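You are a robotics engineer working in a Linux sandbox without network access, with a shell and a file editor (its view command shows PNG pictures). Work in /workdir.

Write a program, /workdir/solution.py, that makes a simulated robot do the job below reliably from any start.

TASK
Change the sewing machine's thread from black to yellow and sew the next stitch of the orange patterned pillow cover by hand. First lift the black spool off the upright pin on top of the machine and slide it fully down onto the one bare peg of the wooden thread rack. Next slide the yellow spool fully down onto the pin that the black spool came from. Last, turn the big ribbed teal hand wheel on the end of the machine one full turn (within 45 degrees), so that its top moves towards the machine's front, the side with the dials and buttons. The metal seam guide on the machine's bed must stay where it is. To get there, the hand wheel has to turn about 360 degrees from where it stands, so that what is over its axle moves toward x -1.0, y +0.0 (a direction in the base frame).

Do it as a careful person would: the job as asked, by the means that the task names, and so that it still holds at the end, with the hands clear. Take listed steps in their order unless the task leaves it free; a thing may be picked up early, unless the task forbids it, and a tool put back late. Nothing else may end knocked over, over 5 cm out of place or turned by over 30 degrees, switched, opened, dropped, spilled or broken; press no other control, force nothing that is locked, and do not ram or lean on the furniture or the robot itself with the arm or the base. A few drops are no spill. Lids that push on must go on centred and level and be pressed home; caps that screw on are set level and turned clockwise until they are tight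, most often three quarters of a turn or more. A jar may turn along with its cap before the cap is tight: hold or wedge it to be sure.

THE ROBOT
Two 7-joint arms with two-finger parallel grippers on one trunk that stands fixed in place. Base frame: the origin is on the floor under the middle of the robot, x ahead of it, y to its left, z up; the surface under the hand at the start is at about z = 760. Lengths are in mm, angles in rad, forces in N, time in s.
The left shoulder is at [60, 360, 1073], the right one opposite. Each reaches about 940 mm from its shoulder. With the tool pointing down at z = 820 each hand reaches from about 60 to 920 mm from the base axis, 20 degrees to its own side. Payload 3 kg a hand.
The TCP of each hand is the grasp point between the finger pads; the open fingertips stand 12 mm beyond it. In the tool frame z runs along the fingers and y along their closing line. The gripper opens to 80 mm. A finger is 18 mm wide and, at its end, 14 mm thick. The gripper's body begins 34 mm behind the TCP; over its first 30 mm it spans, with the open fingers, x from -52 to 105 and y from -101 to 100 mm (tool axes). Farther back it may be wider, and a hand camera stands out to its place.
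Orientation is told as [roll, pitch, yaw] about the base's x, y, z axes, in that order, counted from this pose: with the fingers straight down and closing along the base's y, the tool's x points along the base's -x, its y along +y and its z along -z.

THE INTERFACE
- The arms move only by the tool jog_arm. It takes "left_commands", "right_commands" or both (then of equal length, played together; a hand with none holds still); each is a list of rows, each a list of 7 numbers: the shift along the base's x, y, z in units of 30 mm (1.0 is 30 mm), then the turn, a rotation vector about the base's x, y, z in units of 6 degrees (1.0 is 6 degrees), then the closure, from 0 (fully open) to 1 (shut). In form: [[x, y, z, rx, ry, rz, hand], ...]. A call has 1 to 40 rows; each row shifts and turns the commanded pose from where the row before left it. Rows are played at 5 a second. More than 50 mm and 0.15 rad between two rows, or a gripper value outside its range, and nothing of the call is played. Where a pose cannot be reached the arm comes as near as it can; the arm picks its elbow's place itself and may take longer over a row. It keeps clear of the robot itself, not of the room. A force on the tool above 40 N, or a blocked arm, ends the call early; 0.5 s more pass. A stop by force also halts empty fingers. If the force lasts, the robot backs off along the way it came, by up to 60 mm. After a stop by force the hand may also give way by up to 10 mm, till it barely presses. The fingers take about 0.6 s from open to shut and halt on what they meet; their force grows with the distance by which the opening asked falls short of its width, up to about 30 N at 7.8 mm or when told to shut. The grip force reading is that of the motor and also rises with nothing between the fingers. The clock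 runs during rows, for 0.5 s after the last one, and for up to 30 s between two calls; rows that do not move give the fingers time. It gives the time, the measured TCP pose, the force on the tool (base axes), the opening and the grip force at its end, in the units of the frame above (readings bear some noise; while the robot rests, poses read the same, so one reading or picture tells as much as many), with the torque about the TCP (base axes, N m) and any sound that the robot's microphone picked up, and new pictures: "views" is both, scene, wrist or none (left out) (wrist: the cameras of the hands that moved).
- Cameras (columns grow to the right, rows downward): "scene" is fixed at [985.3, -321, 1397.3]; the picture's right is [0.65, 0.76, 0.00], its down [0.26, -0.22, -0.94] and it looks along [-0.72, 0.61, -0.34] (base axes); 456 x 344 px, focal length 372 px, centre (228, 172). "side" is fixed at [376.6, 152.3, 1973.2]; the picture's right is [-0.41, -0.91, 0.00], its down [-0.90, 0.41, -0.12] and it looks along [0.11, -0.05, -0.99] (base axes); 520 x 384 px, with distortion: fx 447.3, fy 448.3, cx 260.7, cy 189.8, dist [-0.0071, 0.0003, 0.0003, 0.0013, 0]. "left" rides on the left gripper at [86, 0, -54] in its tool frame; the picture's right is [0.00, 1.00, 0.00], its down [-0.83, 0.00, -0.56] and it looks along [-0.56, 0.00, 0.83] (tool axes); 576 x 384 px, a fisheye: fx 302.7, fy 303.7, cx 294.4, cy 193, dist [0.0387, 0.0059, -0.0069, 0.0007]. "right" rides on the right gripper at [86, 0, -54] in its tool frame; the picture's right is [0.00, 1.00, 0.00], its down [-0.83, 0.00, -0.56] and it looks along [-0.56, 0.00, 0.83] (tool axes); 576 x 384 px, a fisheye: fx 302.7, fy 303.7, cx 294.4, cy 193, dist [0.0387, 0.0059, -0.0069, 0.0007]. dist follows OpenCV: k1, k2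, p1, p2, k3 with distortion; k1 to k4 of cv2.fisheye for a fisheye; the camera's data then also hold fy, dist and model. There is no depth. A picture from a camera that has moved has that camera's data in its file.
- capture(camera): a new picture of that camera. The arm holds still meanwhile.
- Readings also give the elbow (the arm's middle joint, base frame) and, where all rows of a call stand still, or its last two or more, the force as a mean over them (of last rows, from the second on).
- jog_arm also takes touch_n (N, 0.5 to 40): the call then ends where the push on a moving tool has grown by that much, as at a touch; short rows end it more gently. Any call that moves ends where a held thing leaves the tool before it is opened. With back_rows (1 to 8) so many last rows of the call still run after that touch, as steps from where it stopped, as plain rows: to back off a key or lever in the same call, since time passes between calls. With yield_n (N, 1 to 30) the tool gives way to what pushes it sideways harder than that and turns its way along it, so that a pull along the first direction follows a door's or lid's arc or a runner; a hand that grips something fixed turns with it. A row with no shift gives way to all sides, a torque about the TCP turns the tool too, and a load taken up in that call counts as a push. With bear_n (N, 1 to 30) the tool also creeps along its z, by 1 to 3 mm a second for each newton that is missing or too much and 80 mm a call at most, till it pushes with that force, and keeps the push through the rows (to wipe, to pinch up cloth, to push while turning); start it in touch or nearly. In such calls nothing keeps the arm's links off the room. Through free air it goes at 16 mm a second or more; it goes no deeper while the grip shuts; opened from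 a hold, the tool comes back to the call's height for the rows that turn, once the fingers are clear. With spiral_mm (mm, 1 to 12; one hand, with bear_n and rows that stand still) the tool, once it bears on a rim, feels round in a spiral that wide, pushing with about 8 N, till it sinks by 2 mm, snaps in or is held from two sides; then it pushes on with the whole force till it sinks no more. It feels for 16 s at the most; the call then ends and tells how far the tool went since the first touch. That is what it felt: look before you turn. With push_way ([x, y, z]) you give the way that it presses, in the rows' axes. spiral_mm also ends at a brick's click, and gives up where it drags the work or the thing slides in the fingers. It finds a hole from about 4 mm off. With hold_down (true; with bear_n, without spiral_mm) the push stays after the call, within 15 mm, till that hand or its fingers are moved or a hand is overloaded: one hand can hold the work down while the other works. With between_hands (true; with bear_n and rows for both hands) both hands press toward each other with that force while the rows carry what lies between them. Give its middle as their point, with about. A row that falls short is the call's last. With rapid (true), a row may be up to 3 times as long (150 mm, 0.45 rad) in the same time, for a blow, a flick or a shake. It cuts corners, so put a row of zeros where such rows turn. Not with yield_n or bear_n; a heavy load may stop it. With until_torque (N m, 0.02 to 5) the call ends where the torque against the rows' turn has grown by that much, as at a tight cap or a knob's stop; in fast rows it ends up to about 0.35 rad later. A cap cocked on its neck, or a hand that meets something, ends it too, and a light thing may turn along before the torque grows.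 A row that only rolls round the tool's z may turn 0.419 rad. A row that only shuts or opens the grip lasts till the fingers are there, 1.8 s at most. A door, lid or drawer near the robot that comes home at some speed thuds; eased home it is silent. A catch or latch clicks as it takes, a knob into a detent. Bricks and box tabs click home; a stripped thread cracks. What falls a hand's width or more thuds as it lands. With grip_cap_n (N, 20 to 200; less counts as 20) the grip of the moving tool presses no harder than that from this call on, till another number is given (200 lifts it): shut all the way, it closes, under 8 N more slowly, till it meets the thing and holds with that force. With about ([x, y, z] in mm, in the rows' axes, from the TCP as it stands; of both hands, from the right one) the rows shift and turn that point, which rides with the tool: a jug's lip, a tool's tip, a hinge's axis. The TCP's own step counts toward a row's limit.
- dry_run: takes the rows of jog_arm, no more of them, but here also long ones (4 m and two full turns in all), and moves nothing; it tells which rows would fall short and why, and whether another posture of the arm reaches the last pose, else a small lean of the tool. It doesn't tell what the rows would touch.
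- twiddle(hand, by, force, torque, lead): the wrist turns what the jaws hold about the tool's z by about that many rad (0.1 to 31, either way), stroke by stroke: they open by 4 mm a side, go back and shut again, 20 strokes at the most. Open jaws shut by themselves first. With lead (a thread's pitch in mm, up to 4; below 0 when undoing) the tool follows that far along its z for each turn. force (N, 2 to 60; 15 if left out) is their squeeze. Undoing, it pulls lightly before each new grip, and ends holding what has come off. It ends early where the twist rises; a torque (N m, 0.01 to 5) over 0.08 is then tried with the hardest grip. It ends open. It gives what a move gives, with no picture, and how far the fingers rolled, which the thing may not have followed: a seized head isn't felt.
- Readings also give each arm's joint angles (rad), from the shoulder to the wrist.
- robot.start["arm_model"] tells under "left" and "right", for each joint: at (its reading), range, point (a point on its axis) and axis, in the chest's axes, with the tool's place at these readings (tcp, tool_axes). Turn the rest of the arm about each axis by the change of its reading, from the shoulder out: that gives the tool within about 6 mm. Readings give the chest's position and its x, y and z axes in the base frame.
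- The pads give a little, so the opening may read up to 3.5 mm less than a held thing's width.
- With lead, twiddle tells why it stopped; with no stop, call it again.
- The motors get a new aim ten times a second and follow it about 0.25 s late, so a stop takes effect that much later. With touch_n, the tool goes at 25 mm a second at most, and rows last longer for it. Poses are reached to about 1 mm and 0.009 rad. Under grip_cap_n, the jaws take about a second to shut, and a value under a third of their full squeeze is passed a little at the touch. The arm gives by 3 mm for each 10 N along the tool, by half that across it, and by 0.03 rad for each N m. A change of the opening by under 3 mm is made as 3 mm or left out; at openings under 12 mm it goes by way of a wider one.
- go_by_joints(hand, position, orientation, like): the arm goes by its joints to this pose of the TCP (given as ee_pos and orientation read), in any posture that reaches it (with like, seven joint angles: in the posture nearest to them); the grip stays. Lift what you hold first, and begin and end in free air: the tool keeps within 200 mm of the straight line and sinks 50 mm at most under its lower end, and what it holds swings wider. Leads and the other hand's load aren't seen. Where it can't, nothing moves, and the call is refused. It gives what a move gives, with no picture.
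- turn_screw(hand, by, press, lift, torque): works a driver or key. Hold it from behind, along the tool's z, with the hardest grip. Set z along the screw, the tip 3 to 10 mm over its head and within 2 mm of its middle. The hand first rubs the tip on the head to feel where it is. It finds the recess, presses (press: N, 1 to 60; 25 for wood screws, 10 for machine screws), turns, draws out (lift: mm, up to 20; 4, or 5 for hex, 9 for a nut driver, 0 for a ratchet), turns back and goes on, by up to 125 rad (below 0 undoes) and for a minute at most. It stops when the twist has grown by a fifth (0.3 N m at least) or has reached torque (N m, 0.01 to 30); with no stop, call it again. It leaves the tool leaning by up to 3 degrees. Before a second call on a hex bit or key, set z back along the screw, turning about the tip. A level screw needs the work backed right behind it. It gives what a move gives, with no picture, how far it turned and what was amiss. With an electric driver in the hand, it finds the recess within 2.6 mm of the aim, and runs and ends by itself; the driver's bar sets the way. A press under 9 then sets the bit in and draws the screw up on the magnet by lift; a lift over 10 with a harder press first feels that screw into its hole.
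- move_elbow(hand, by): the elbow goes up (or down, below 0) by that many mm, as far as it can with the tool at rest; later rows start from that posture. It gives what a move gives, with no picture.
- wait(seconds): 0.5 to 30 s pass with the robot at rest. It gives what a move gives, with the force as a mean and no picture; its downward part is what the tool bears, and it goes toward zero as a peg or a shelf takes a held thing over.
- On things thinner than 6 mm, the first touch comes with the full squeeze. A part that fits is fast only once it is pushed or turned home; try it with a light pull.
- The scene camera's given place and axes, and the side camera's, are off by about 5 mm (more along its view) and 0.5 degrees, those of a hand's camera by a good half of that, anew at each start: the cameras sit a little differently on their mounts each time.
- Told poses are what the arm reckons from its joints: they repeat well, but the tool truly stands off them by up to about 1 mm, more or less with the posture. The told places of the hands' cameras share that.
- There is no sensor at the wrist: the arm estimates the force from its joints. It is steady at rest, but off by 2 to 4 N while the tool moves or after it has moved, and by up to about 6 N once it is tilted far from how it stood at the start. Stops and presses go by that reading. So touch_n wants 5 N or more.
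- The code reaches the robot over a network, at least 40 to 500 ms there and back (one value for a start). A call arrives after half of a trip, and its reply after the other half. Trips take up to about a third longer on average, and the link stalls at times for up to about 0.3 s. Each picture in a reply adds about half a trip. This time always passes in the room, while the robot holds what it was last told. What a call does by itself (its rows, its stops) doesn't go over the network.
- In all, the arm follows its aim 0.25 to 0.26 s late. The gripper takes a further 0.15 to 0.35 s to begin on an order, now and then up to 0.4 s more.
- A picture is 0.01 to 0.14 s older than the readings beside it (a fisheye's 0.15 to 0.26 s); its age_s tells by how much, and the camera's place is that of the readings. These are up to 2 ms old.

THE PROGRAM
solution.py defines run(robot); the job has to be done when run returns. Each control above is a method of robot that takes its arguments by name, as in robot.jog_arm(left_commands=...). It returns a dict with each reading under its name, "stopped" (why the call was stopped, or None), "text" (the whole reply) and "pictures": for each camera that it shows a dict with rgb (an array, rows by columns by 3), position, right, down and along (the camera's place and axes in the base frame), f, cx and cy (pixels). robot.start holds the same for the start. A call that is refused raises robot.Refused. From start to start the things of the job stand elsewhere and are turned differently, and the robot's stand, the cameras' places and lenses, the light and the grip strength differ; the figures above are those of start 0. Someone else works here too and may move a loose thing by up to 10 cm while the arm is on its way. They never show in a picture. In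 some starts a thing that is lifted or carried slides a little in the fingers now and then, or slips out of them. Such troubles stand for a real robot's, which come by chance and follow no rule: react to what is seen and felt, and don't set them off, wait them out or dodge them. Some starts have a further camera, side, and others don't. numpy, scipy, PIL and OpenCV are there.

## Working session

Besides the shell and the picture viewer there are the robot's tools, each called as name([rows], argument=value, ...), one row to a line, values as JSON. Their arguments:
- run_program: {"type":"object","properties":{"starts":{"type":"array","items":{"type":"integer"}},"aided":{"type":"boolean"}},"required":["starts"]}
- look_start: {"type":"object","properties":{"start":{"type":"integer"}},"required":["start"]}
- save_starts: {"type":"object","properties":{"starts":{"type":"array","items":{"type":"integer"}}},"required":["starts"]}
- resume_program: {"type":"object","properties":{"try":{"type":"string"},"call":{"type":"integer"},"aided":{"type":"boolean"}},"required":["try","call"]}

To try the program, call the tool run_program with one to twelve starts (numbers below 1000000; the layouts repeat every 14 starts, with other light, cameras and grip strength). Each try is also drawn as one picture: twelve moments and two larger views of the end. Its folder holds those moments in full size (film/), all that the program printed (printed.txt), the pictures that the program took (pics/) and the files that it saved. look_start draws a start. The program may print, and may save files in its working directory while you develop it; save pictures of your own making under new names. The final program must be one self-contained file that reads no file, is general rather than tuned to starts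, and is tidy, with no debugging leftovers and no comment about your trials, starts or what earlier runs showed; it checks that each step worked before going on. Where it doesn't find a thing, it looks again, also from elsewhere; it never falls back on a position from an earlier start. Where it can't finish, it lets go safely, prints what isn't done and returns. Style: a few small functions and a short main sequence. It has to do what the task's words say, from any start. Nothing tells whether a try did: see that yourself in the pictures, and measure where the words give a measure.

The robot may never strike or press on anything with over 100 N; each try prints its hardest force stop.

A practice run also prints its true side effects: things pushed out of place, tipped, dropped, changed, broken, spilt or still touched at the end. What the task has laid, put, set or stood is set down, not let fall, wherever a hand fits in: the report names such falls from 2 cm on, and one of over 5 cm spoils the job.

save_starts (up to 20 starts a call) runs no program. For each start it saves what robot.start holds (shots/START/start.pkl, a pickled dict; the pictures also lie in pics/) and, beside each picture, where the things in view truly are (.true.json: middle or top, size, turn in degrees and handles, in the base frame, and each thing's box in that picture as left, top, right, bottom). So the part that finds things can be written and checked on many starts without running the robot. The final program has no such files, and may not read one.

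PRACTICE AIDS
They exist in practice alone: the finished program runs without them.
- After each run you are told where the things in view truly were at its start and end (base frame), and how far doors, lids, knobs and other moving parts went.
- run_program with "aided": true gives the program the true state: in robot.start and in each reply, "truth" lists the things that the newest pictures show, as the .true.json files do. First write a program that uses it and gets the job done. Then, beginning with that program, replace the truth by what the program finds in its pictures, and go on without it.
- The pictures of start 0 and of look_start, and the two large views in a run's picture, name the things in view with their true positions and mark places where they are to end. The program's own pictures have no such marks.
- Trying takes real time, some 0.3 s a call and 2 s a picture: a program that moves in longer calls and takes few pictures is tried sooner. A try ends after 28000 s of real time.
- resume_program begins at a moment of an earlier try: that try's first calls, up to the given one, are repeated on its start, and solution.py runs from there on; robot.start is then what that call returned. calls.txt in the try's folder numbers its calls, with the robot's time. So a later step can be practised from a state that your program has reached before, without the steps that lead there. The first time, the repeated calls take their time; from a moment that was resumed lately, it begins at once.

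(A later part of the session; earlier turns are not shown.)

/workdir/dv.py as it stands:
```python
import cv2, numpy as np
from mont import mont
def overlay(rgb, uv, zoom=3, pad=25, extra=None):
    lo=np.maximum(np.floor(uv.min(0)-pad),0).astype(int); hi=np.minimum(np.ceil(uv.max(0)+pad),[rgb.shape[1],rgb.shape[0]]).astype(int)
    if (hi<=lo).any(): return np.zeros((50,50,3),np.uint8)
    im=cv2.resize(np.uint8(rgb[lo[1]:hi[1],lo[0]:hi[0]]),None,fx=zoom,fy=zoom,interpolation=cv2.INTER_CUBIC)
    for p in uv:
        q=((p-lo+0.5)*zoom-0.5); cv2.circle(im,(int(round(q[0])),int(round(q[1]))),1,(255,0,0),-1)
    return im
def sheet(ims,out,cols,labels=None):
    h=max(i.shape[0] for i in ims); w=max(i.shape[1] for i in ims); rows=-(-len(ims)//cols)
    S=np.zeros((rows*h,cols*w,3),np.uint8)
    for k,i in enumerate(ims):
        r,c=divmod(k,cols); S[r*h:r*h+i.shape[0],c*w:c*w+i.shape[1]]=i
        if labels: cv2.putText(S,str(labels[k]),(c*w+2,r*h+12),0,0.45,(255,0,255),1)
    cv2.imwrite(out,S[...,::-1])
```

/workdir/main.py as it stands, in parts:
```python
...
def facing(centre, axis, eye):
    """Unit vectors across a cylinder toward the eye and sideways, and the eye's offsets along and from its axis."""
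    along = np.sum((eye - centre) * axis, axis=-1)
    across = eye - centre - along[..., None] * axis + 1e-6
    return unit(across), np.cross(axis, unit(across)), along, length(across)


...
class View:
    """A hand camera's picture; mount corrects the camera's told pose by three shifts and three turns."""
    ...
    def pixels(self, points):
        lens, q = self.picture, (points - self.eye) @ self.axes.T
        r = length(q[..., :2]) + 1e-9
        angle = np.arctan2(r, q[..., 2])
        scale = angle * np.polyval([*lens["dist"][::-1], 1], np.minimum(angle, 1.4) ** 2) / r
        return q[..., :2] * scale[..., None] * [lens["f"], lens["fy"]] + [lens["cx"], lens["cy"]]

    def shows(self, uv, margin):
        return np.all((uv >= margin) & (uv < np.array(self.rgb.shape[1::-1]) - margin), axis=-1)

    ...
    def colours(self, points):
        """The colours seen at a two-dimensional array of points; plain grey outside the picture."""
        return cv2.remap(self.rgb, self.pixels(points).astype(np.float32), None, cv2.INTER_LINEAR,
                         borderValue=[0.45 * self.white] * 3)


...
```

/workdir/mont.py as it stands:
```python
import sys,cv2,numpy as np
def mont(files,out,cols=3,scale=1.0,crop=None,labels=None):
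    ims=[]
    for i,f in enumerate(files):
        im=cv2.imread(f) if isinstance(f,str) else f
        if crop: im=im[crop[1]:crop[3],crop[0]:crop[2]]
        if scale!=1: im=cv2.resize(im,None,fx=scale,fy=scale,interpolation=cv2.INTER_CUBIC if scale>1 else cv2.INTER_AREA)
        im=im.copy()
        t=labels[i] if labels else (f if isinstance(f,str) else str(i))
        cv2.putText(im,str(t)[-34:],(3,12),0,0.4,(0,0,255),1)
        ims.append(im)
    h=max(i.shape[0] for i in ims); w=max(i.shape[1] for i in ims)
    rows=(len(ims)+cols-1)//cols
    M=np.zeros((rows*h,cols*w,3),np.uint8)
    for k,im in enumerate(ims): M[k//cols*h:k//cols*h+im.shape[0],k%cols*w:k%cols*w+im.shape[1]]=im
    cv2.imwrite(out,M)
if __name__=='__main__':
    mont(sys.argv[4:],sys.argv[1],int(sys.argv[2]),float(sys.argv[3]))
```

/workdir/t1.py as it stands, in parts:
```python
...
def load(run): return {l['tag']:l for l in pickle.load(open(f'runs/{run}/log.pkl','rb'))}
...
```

```bash
cd /workdir && for s in 6 10; do sed -n '/INDUCED/,$p' runs/009_start$s/out.txt | cut -c1-150 | grep -v '^l .*  $'| head -11; done; python - <<'EOF'
import pickle
from dv import *
ims=[];lab=[]
for r,ks in ((6,(11,14)),(10,(11,14)),(9,(15,16)),(8,(14,17)),(3,(31,))):
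    L=pickle.load(open(f'runs/009_start{r}/log.pkl','rb'))
    for k in ks: ims.append(L[k]['pic']['rgb']); lab.append(f'{r}:{k}')
sheet(ims,'view/a.png',3,lab)
EOF
```

```text
l 81.7 [403.1  -0.2 942.    0.    0.    0.2] [17.9 15.5 25.2] F [ 0.4 -1.2  0.2] w 0.0  INDUCED DROP
    TROUBLE the spool is not in the fingers
l 91.0 [ 330.  150. 1240.    0.   10.    0.] [ 0.5 -0.3 -0.2] F [-1.1 -0.9 -2.2] w 44.0 pic11 
    guesses [(0.96, [431, 9, 770, -14, 24, 0]), (0.96, [425, 12, 784, -14, 24, 0]), (0.6, [644, 381, 850, 14, 24, 0]), (0.6, [653, 492, 850, 27, 7, 0]
l 99.8 [425.3 -26.5 853.4   0.    0.    0.4] [0.  0.3 0.2] F [0.1 0.2 0.2] w 44.0 pic12 
l 102.2 [424.8  43.5 853.4   0.    0.    0.4] [-0.1  0.   0.1] F [ 0.9 -1.5 -0.2] w 44.0 pic13 
l 104.4 [425.    8.5 853.4   0.    0.    0.4] [-0.1  0.4  0.3] F [-0.9  0.6 -1.7] w 44.0 pic14 
    guesses [(0.96, [425, 15, 784, -20, 20, 0]), (0.88, [437, 12, 770, -14, 24, 0]), (0.88, [437, 12, 770, -14, 24, 0]), (0.55, [425, 9, 802, 0, 0, 28
    fit_spool [426.52  10.36 783.63 -12.49  25.06   0.28] 0.92 0.84 fit#3
    TROUBLE the left arm has no clear way
l 118.8 [420.3 -24.7 866.6   0.    0.    0.4] [ 0.1  0.4 -0.7] F [ 0.6 -0.1 -2.1] w 80.1 pic15 
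l 70.8 [353.6  -0.9 943.    0.    0.   -0.2] [17.  15.7 24.8] F [-2.   0.3  1. ] w 0.0  INDUCED DROP
    TROUBLE the spool is not in the fingers
l 78.4 [ 330.  150. 1240.    0.   10.    0.] [ 0.6 -0.1 -0.5] F [-1.9  0.5  0.5] w 44.4 pic11 
    guesses [(0.97, [386, 65, 785, 7, 27, 0]), (0.95, [389, 65, 771, 7, 27, 0]), (0.63, [758, 143, 771, 28, 0, 0]), (0.63, [755, 143, 789, 0, 0, 28]),
l 85.4 [379.5  29.7 868.4   0.    0.   -0.1] [-0.4  0.3 -0.5] F [-3.5  1.7 -0.7] w 44.4 pic12 
l 87.5 [379.6  99.7 868.4   0.    0.   -0.1] [-0.3 -0.4  0. ] F [-1.7  0.8  0.1] w 44.4 pic13 
l 89.4 [379.5  64.7 868.4   0.    0.   -0.1] [-0.2 -0.6 -0.2] F [-2.   1.   1.3] w 44.4 pic14 
    guesses [(0.89, [386, 80, 785, 7, 27, 0]), (0.81, [395, 83, 771, 7, 27, 0]), (0.58, [377, 74, 803, 0, 0, 28]), (0.56, [392, 80, 789, 0, 0, 28]), (
    fit_spool [389.46  78.24 784.     8.99  26.52   0.08] 0.35 0.40 fit#17
    fit_spool [390.02  78.89 783.53   9.07  26.49   0.02] 0.35 0.39 fit#18
    fit_spool [384.19  64.91 785.13   8.99  26.52   0.01] 0.62 0.52 fit#19
```

View /workdir/view/a.png

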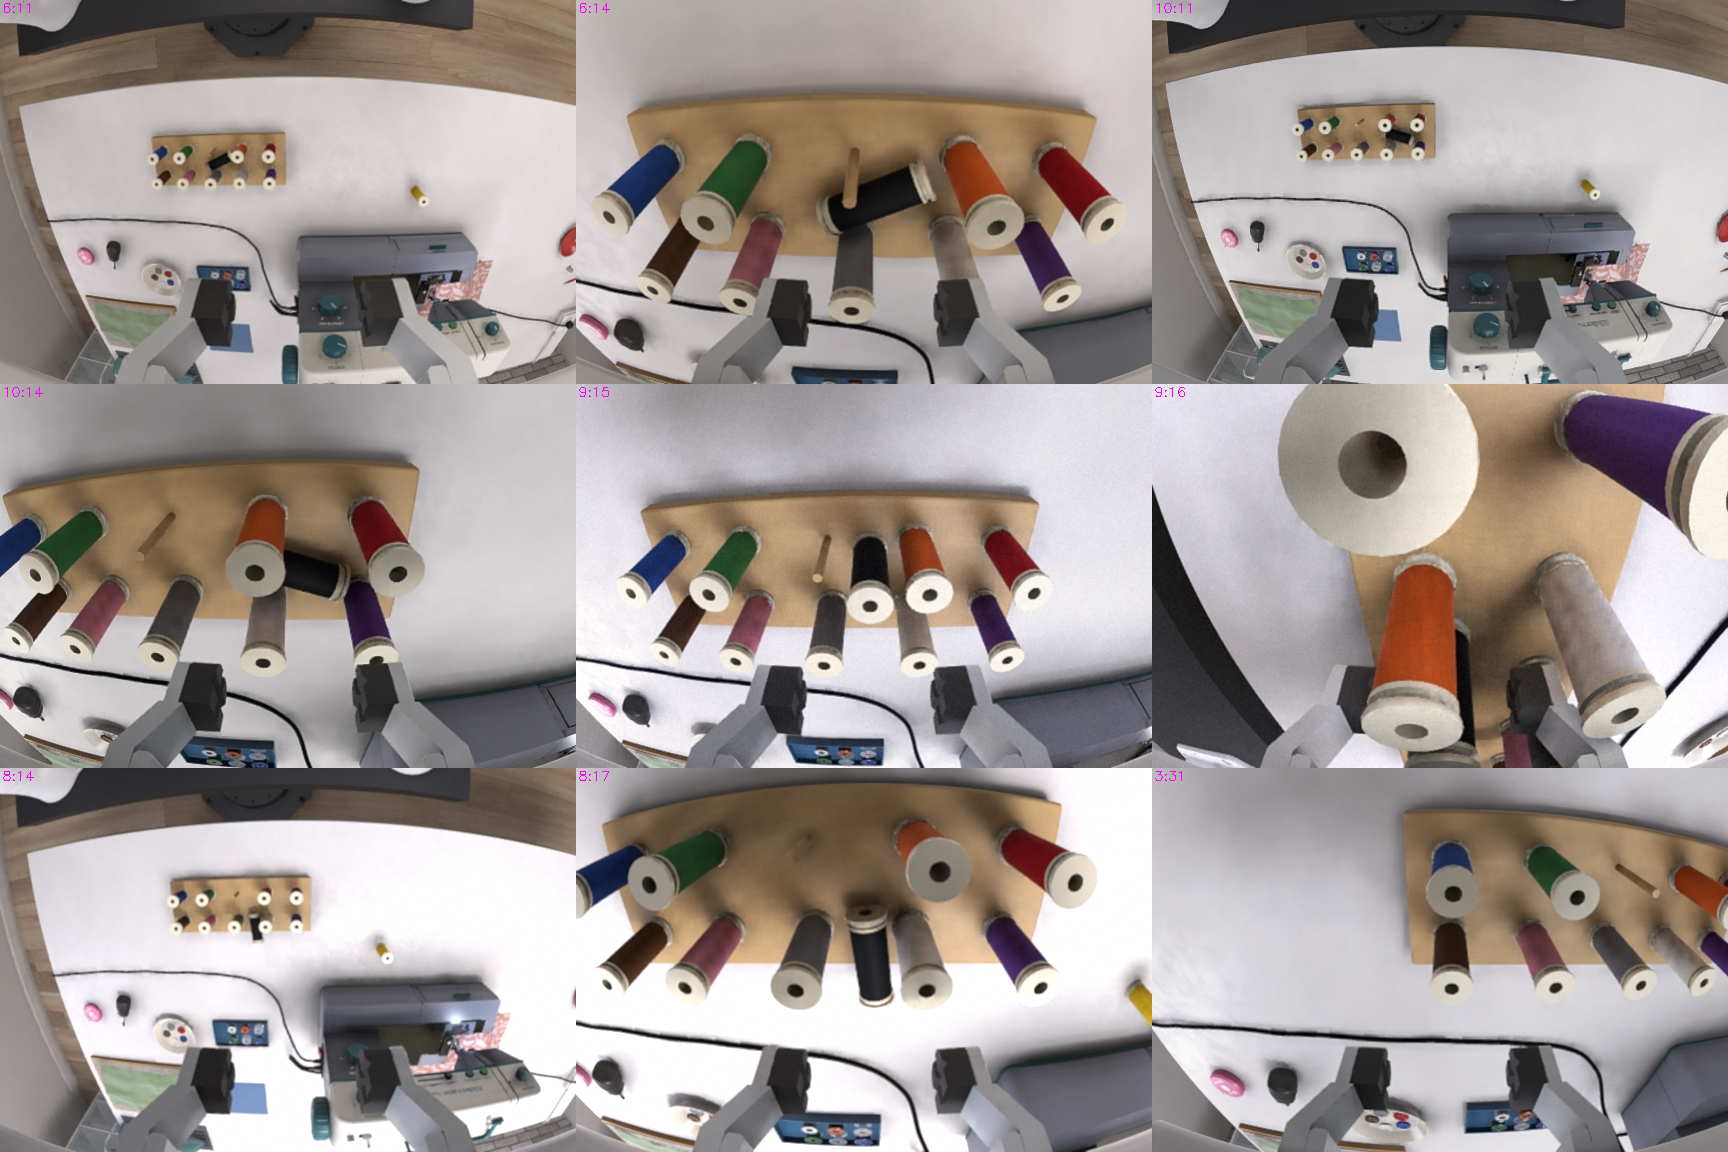

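```bash
cd /workdir
cat > t16.py <<'EOF'
import pickle,json,glob,re
src=open('main.py').read(); exec(src)
np.set_printoptions(precision=2,suppress=True,linewidth=200)
def trace(*a,**k): pass
for r in sorted(glob.glob('runs/00[89]*')):
    n=int(r.split('start')[1])
    if n in (104,106,113): continue
    T=json.load(open(f'shots/{n%14}/pics/000_left.true.json'))['things']
    pin=np.array([t['top'] for t in T if t['name']=='spool pin'][0])
    L=pickle.load(open(r+'/log.pkl','rb')); mount=L[-8]['mount'] if 0 else max((l['mount'] for l in L),key=lambda m:np.abs(m).sum())
    V=[View(l['pic'],mount) for l in L if l['hold'] is None]
    def col(c,vs):
        out=[]
        for v in vs:
            f,s,al,d=facing(c,Z,v.eye)
            if d<60 or d>200 or al<0 or al>220: continue
            P=c+np.array([[h*Z+9*f+t*s for h in (0,6,12)] for t in (-3,0,3)])
            if not v.shows(v.pixels(P),5).all(): continue
            wb=np.percentile(v.rgb.reshape(-1,3),85,axis=0)
            out.append(np.median(v.colours(P).reshape(-1,3),0)/wb)
        return np.median(out,0)*100 if out else None
    print(r[5:],'black',col(pin+28*Z,V[:12]),'brown',col(np.r_[pin[:2]+[-268,-376],802],V[:9]),'grey',col(np.r_[pin[:2]+[-268,-272],802],V[:9]))
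EOF
python t16.py; for r in runs/00[89]*; do n=${r##*start}; echo -n "$n: "; awk '/SEAT/{f=1} f&&/guesses|fit_spool/{print}' $r/out.txt | grep -v "802\.\|801\.\|, 80[123],\|108[12]" | grep "788\|78[78]\." | head -3 | cut -c1-52 | tr '\n' ' '; echo; done
```

```text
008_start101 black [7.02 7.03 7.99] brown [22.34 14.19  9.55] grey [31.53 29.17 27.96]
008_start102 black [5.02 4.96 5.75] brown [22.49 14.32  9.24] grey [33.97 31.45 30.34]
008_start103 black [4.29 4.21 4.18] brown [20.84 13.29  9.43] grey [29.14 27.29 26.02]
008_start105 black None brown [23.62 15.57 10.19] grey [31.7  29.43 27.99]
008_start107 black [6.83 5.69 5.37] brown [17.56 10.79  6.59] grey [25.94 23.13 21.65]
008_start108 black [7.16 6.99 8.63] brown [20.2  12.95  8.6 ] grey [30.59 27.98 27.03]
008_start109 black [5.02 5.51 7.97] brown [17.72 11.41  8.79] grey [29.13 26.84 27.12]
008_start110 black [ 5.74  7.51 11.3 ] brown [17.49 10.88  8.05] grey [27.96 26.03 25.18]
008_start111 black [6.15 6.4  7.53] brown [22.76 14.67  9.42] grey [32.99 30.94 30.21]
009_start1 black [6.64 7.34 9.59] brown [22.43 14.42  9.57] grey [32.68 30.84 30.22]
009_start10 black [7.43 7.28 8.27] brown [21.68 13.6   8.79] grey [31.75 29.48 27.98]
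009_start11 black [6.5  7.33 9.81] brown [21.27 13.91  9.58] grey [32.25 30.3  30.6 ]
009_start12 black [4.82 5.37 7.79] brown [17.11 10.88  6.65] grey [28.23 25.54 23.8 ]
009_start2 black [4.77 3.97 3.9 ] brown [17.39 10.79  6.56] grey [27.55 24.02 21.62]
009_start3 black [7.32 7.2  8.34] brown [21.29 13.82  8.86] grey [31.59 29.23 28.15]
009_start4 black [5.14 5.92 7.15] brown [18.09 11.31  7.7 ] grey [27.8  26.04 25.31]
009_start5 black [7.62 6.68 5.7 ] brown [21.69 13.8   8.31] grey [34.2  31.05 28.34]
009_start6 black [7.01 6.89 7.03] brown [25.37 15.98  9.87] grey [35.33 33.19 32.02]
009_start7 black [4.79 4.58 4.69] brown [16.51 10.37  5.89] grey [25.43 23.58 21.02]
009_start8 black [9.54 7.58 6.3 ] brown [16.51 10.22  6.73] grey [27.1  24.17 22.45]
009_start9 black [4.82 4.62 5.55] brown [22.48 14.64 11.18] grey [34.11 31.77 31.37]
101:     guesses [(0.73, [530, 295, 788, 0, 0, 28]), (0.5     guesses [(1.0, [530, 295, 788, 0, 0, 28]), (0.73 
102:     fit_spool [463.57 312.46 788.43   0.17  -0.03  2     fit_spool [463.21 312.25 788.76   0.03  -0.02  2 
103:     guesses [(0.67, [440, 230, 788, 0, 0, 28]), (0.3     guesses [(1.0, [443, 227, 788, 0, 0, 28]), (0.75     fit_spool [441.54 227.35 788.21   0.32  -0.07  2 
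104: 
105:     guesses [(0.66, [491, 251, 788, 0, 0, 28]), (0.4     guesses [(1.0, [488, 248, 788, 0, 0, 28]), (0.75     fit_spool [489.19 247.07 787.25   0.6   -0.12  2 
106: 
107:     guesses [(0.7, [427, 368, 788, 0, 0, 28]), (0.47     guesses [(1.0, [430, 368, 788, 0, 0, 28]), (0.75     fit_spool [430.64 369.6  787.78  -0.     0.01  2 
108:     guesses [(0.79, [481, 434, 788, 0, 0, 28]), (0.5     guesses [(1.0, [484, 434, 788, 0, 0, 28]), (0.75     fit_spool [482.89 435.67 788.3    0.08   0.02  2 
109:     guesses [(0.47, [426, 515, 788, 0, 0, 28]), (0.2     guesses [(0.96, [426, 515, 788, 0, 0, 28]), (0.7     guesses [(1.0, [431, 298, 788, 0, 0, 28]), (0.75 
110:     guesses [(0.58, [479, 299, 788, 0, 0, 28]), (0.3     guesses [(1.0, [476, 299, 788, 0, 0, 28]), (0.75     fit_spool [475.59 298.43 788.69   0.02  -0.01  2 
111: 
113: 
1: 
10: 
11:     guesses [(0.39, [427, 512, 788, 0, 0, 28]), (0.2     guesses [(0.71, [425, 511, 788, 0, 0, 28]), (0.6     guesses [(1.0, [428, 514, 788, 0, 0, 28]), (0.75 
12:     guesses [(0.75, [474, 295, 788, 0, 0, 28]), (0.5     guesses [(1.0, [474, 298, 788, 0, 0, 28]), (0.75     fit_spool [473.74 298.08 788.54  -0.04   0.03  2 
2:     guesses [(0.65, [484, 174, 788, 0, 0, 28]), (0.3     guesses [(0.93, [484, 174, 788, 0, 0, 28]), (0.7     fit_spool [481.5  173.2  788.62   0.01   0.02  2 
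3: 
4:     guesses [(0.53, [466, 312, 788, 0, 0, 28]), (0.3     guesses [(0.98, [463, 312, 788, 0, 0, 28]), (0.7     guesses [(0.89, [451, 262, 771, 14, 24, 0]), (0. 
5:     guesses [(0.56, [441, 228, 788, 0, 0, 28]), (0.2     guesses [(0.99, [441, 228, 788, 0, 0, 28]), (0.7     fit_spool [441.66 227.37 787.07  -0.04   0.04  2 
6: 
7:     guesses [(0.7, [357, -38, 788, 0, 0, 28]), (0.64     guesses [(0.73, [487, 248, 788, 0, 0, 28]), (0.5     guesses [(1.0, [490, 248, 788, 0, 0, 28]), (0.75 
8: 
9:     fit_spool [431.27 370.65 788.32  -0.05  -0.06  2 
```

```bash
cd /workdir && cat > t17.py <<'EOF'
import pickle
from dv import *
src=open('main.py').read(); exec(src)
L=pickle.load(open('runs/009_start9/log.pkl','rb')); ims=[]
for k in (15,8):
    l=L[k]; v=View(l['pic'],l['mount']); g=l['w']/2
    im=cv2.resize(np.uint8(v.rgb),None,fx=3,fy=3,interpolation=cv2.INTER_CUBIC)
    for s in (-1,1):
      for lo,hi,c in (((-9,g,-8),(9,g+14,12),(255,0,0)),((-11,g,-34),(11,g+24,-16),(0,200,0))):
        C=np.array(list(product(*zip(lo,hi))))*[1,s,1]
        uv=((v.pixels(l['p']+C@l['R'].T)+.5)*3).astype(int)
        for i in range(8):
            for j in range(i):
                if bin(i^j).count('1')==1: cv2.line(im,tuple(map(int,uv[i])),tuple(map(int,uv[j])),c,1)
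    ims.append(im[760:,150:1650])
sheet(ims,'view/a.png',1)
EOF
python t17.py; ls runs/009_start9/film; python - <<'EOF'
import cv2,glob
f=sorted(glob.glob('/workdir/runs/009_start8/film/*'));print(f, cv2.imread(f[0]).shape)
EOF
```

```text
00_0s.png
01_24s.png
02_49s.png
03_74s.png
04_100s.png
05_126s.png
06_152s.png
07_191s.png
08_237s.png
09_296s.png
10_369s.png
11_440s.png
['/workdir/runs/009_start8/film/00_0s.png', '/workdir/runs/009_start8/film/01_11s.png', '/workdir/runs/009_start8/film/02_24s.png', '/workdir/runs/009_start8/film/03_35s.png', '/workdir/runs/009_start8/film/04_46s.png', '/workdir/runs/009_start8/film/05_58s.png', '/workdir/runs/009_start8/film/06_65s.png', '/workdir/runs/009_start8/film/07_77s.png', '/workdir/runs/009_start8/film/08_89s.png', '/workdir/runs/009_start8/film/09_102s.png', '/workdir/runs/009_start8/film/10_115s.png', '/workdir/runs/009_start8/film/11_126s.png'] (400, 640, 3)
```

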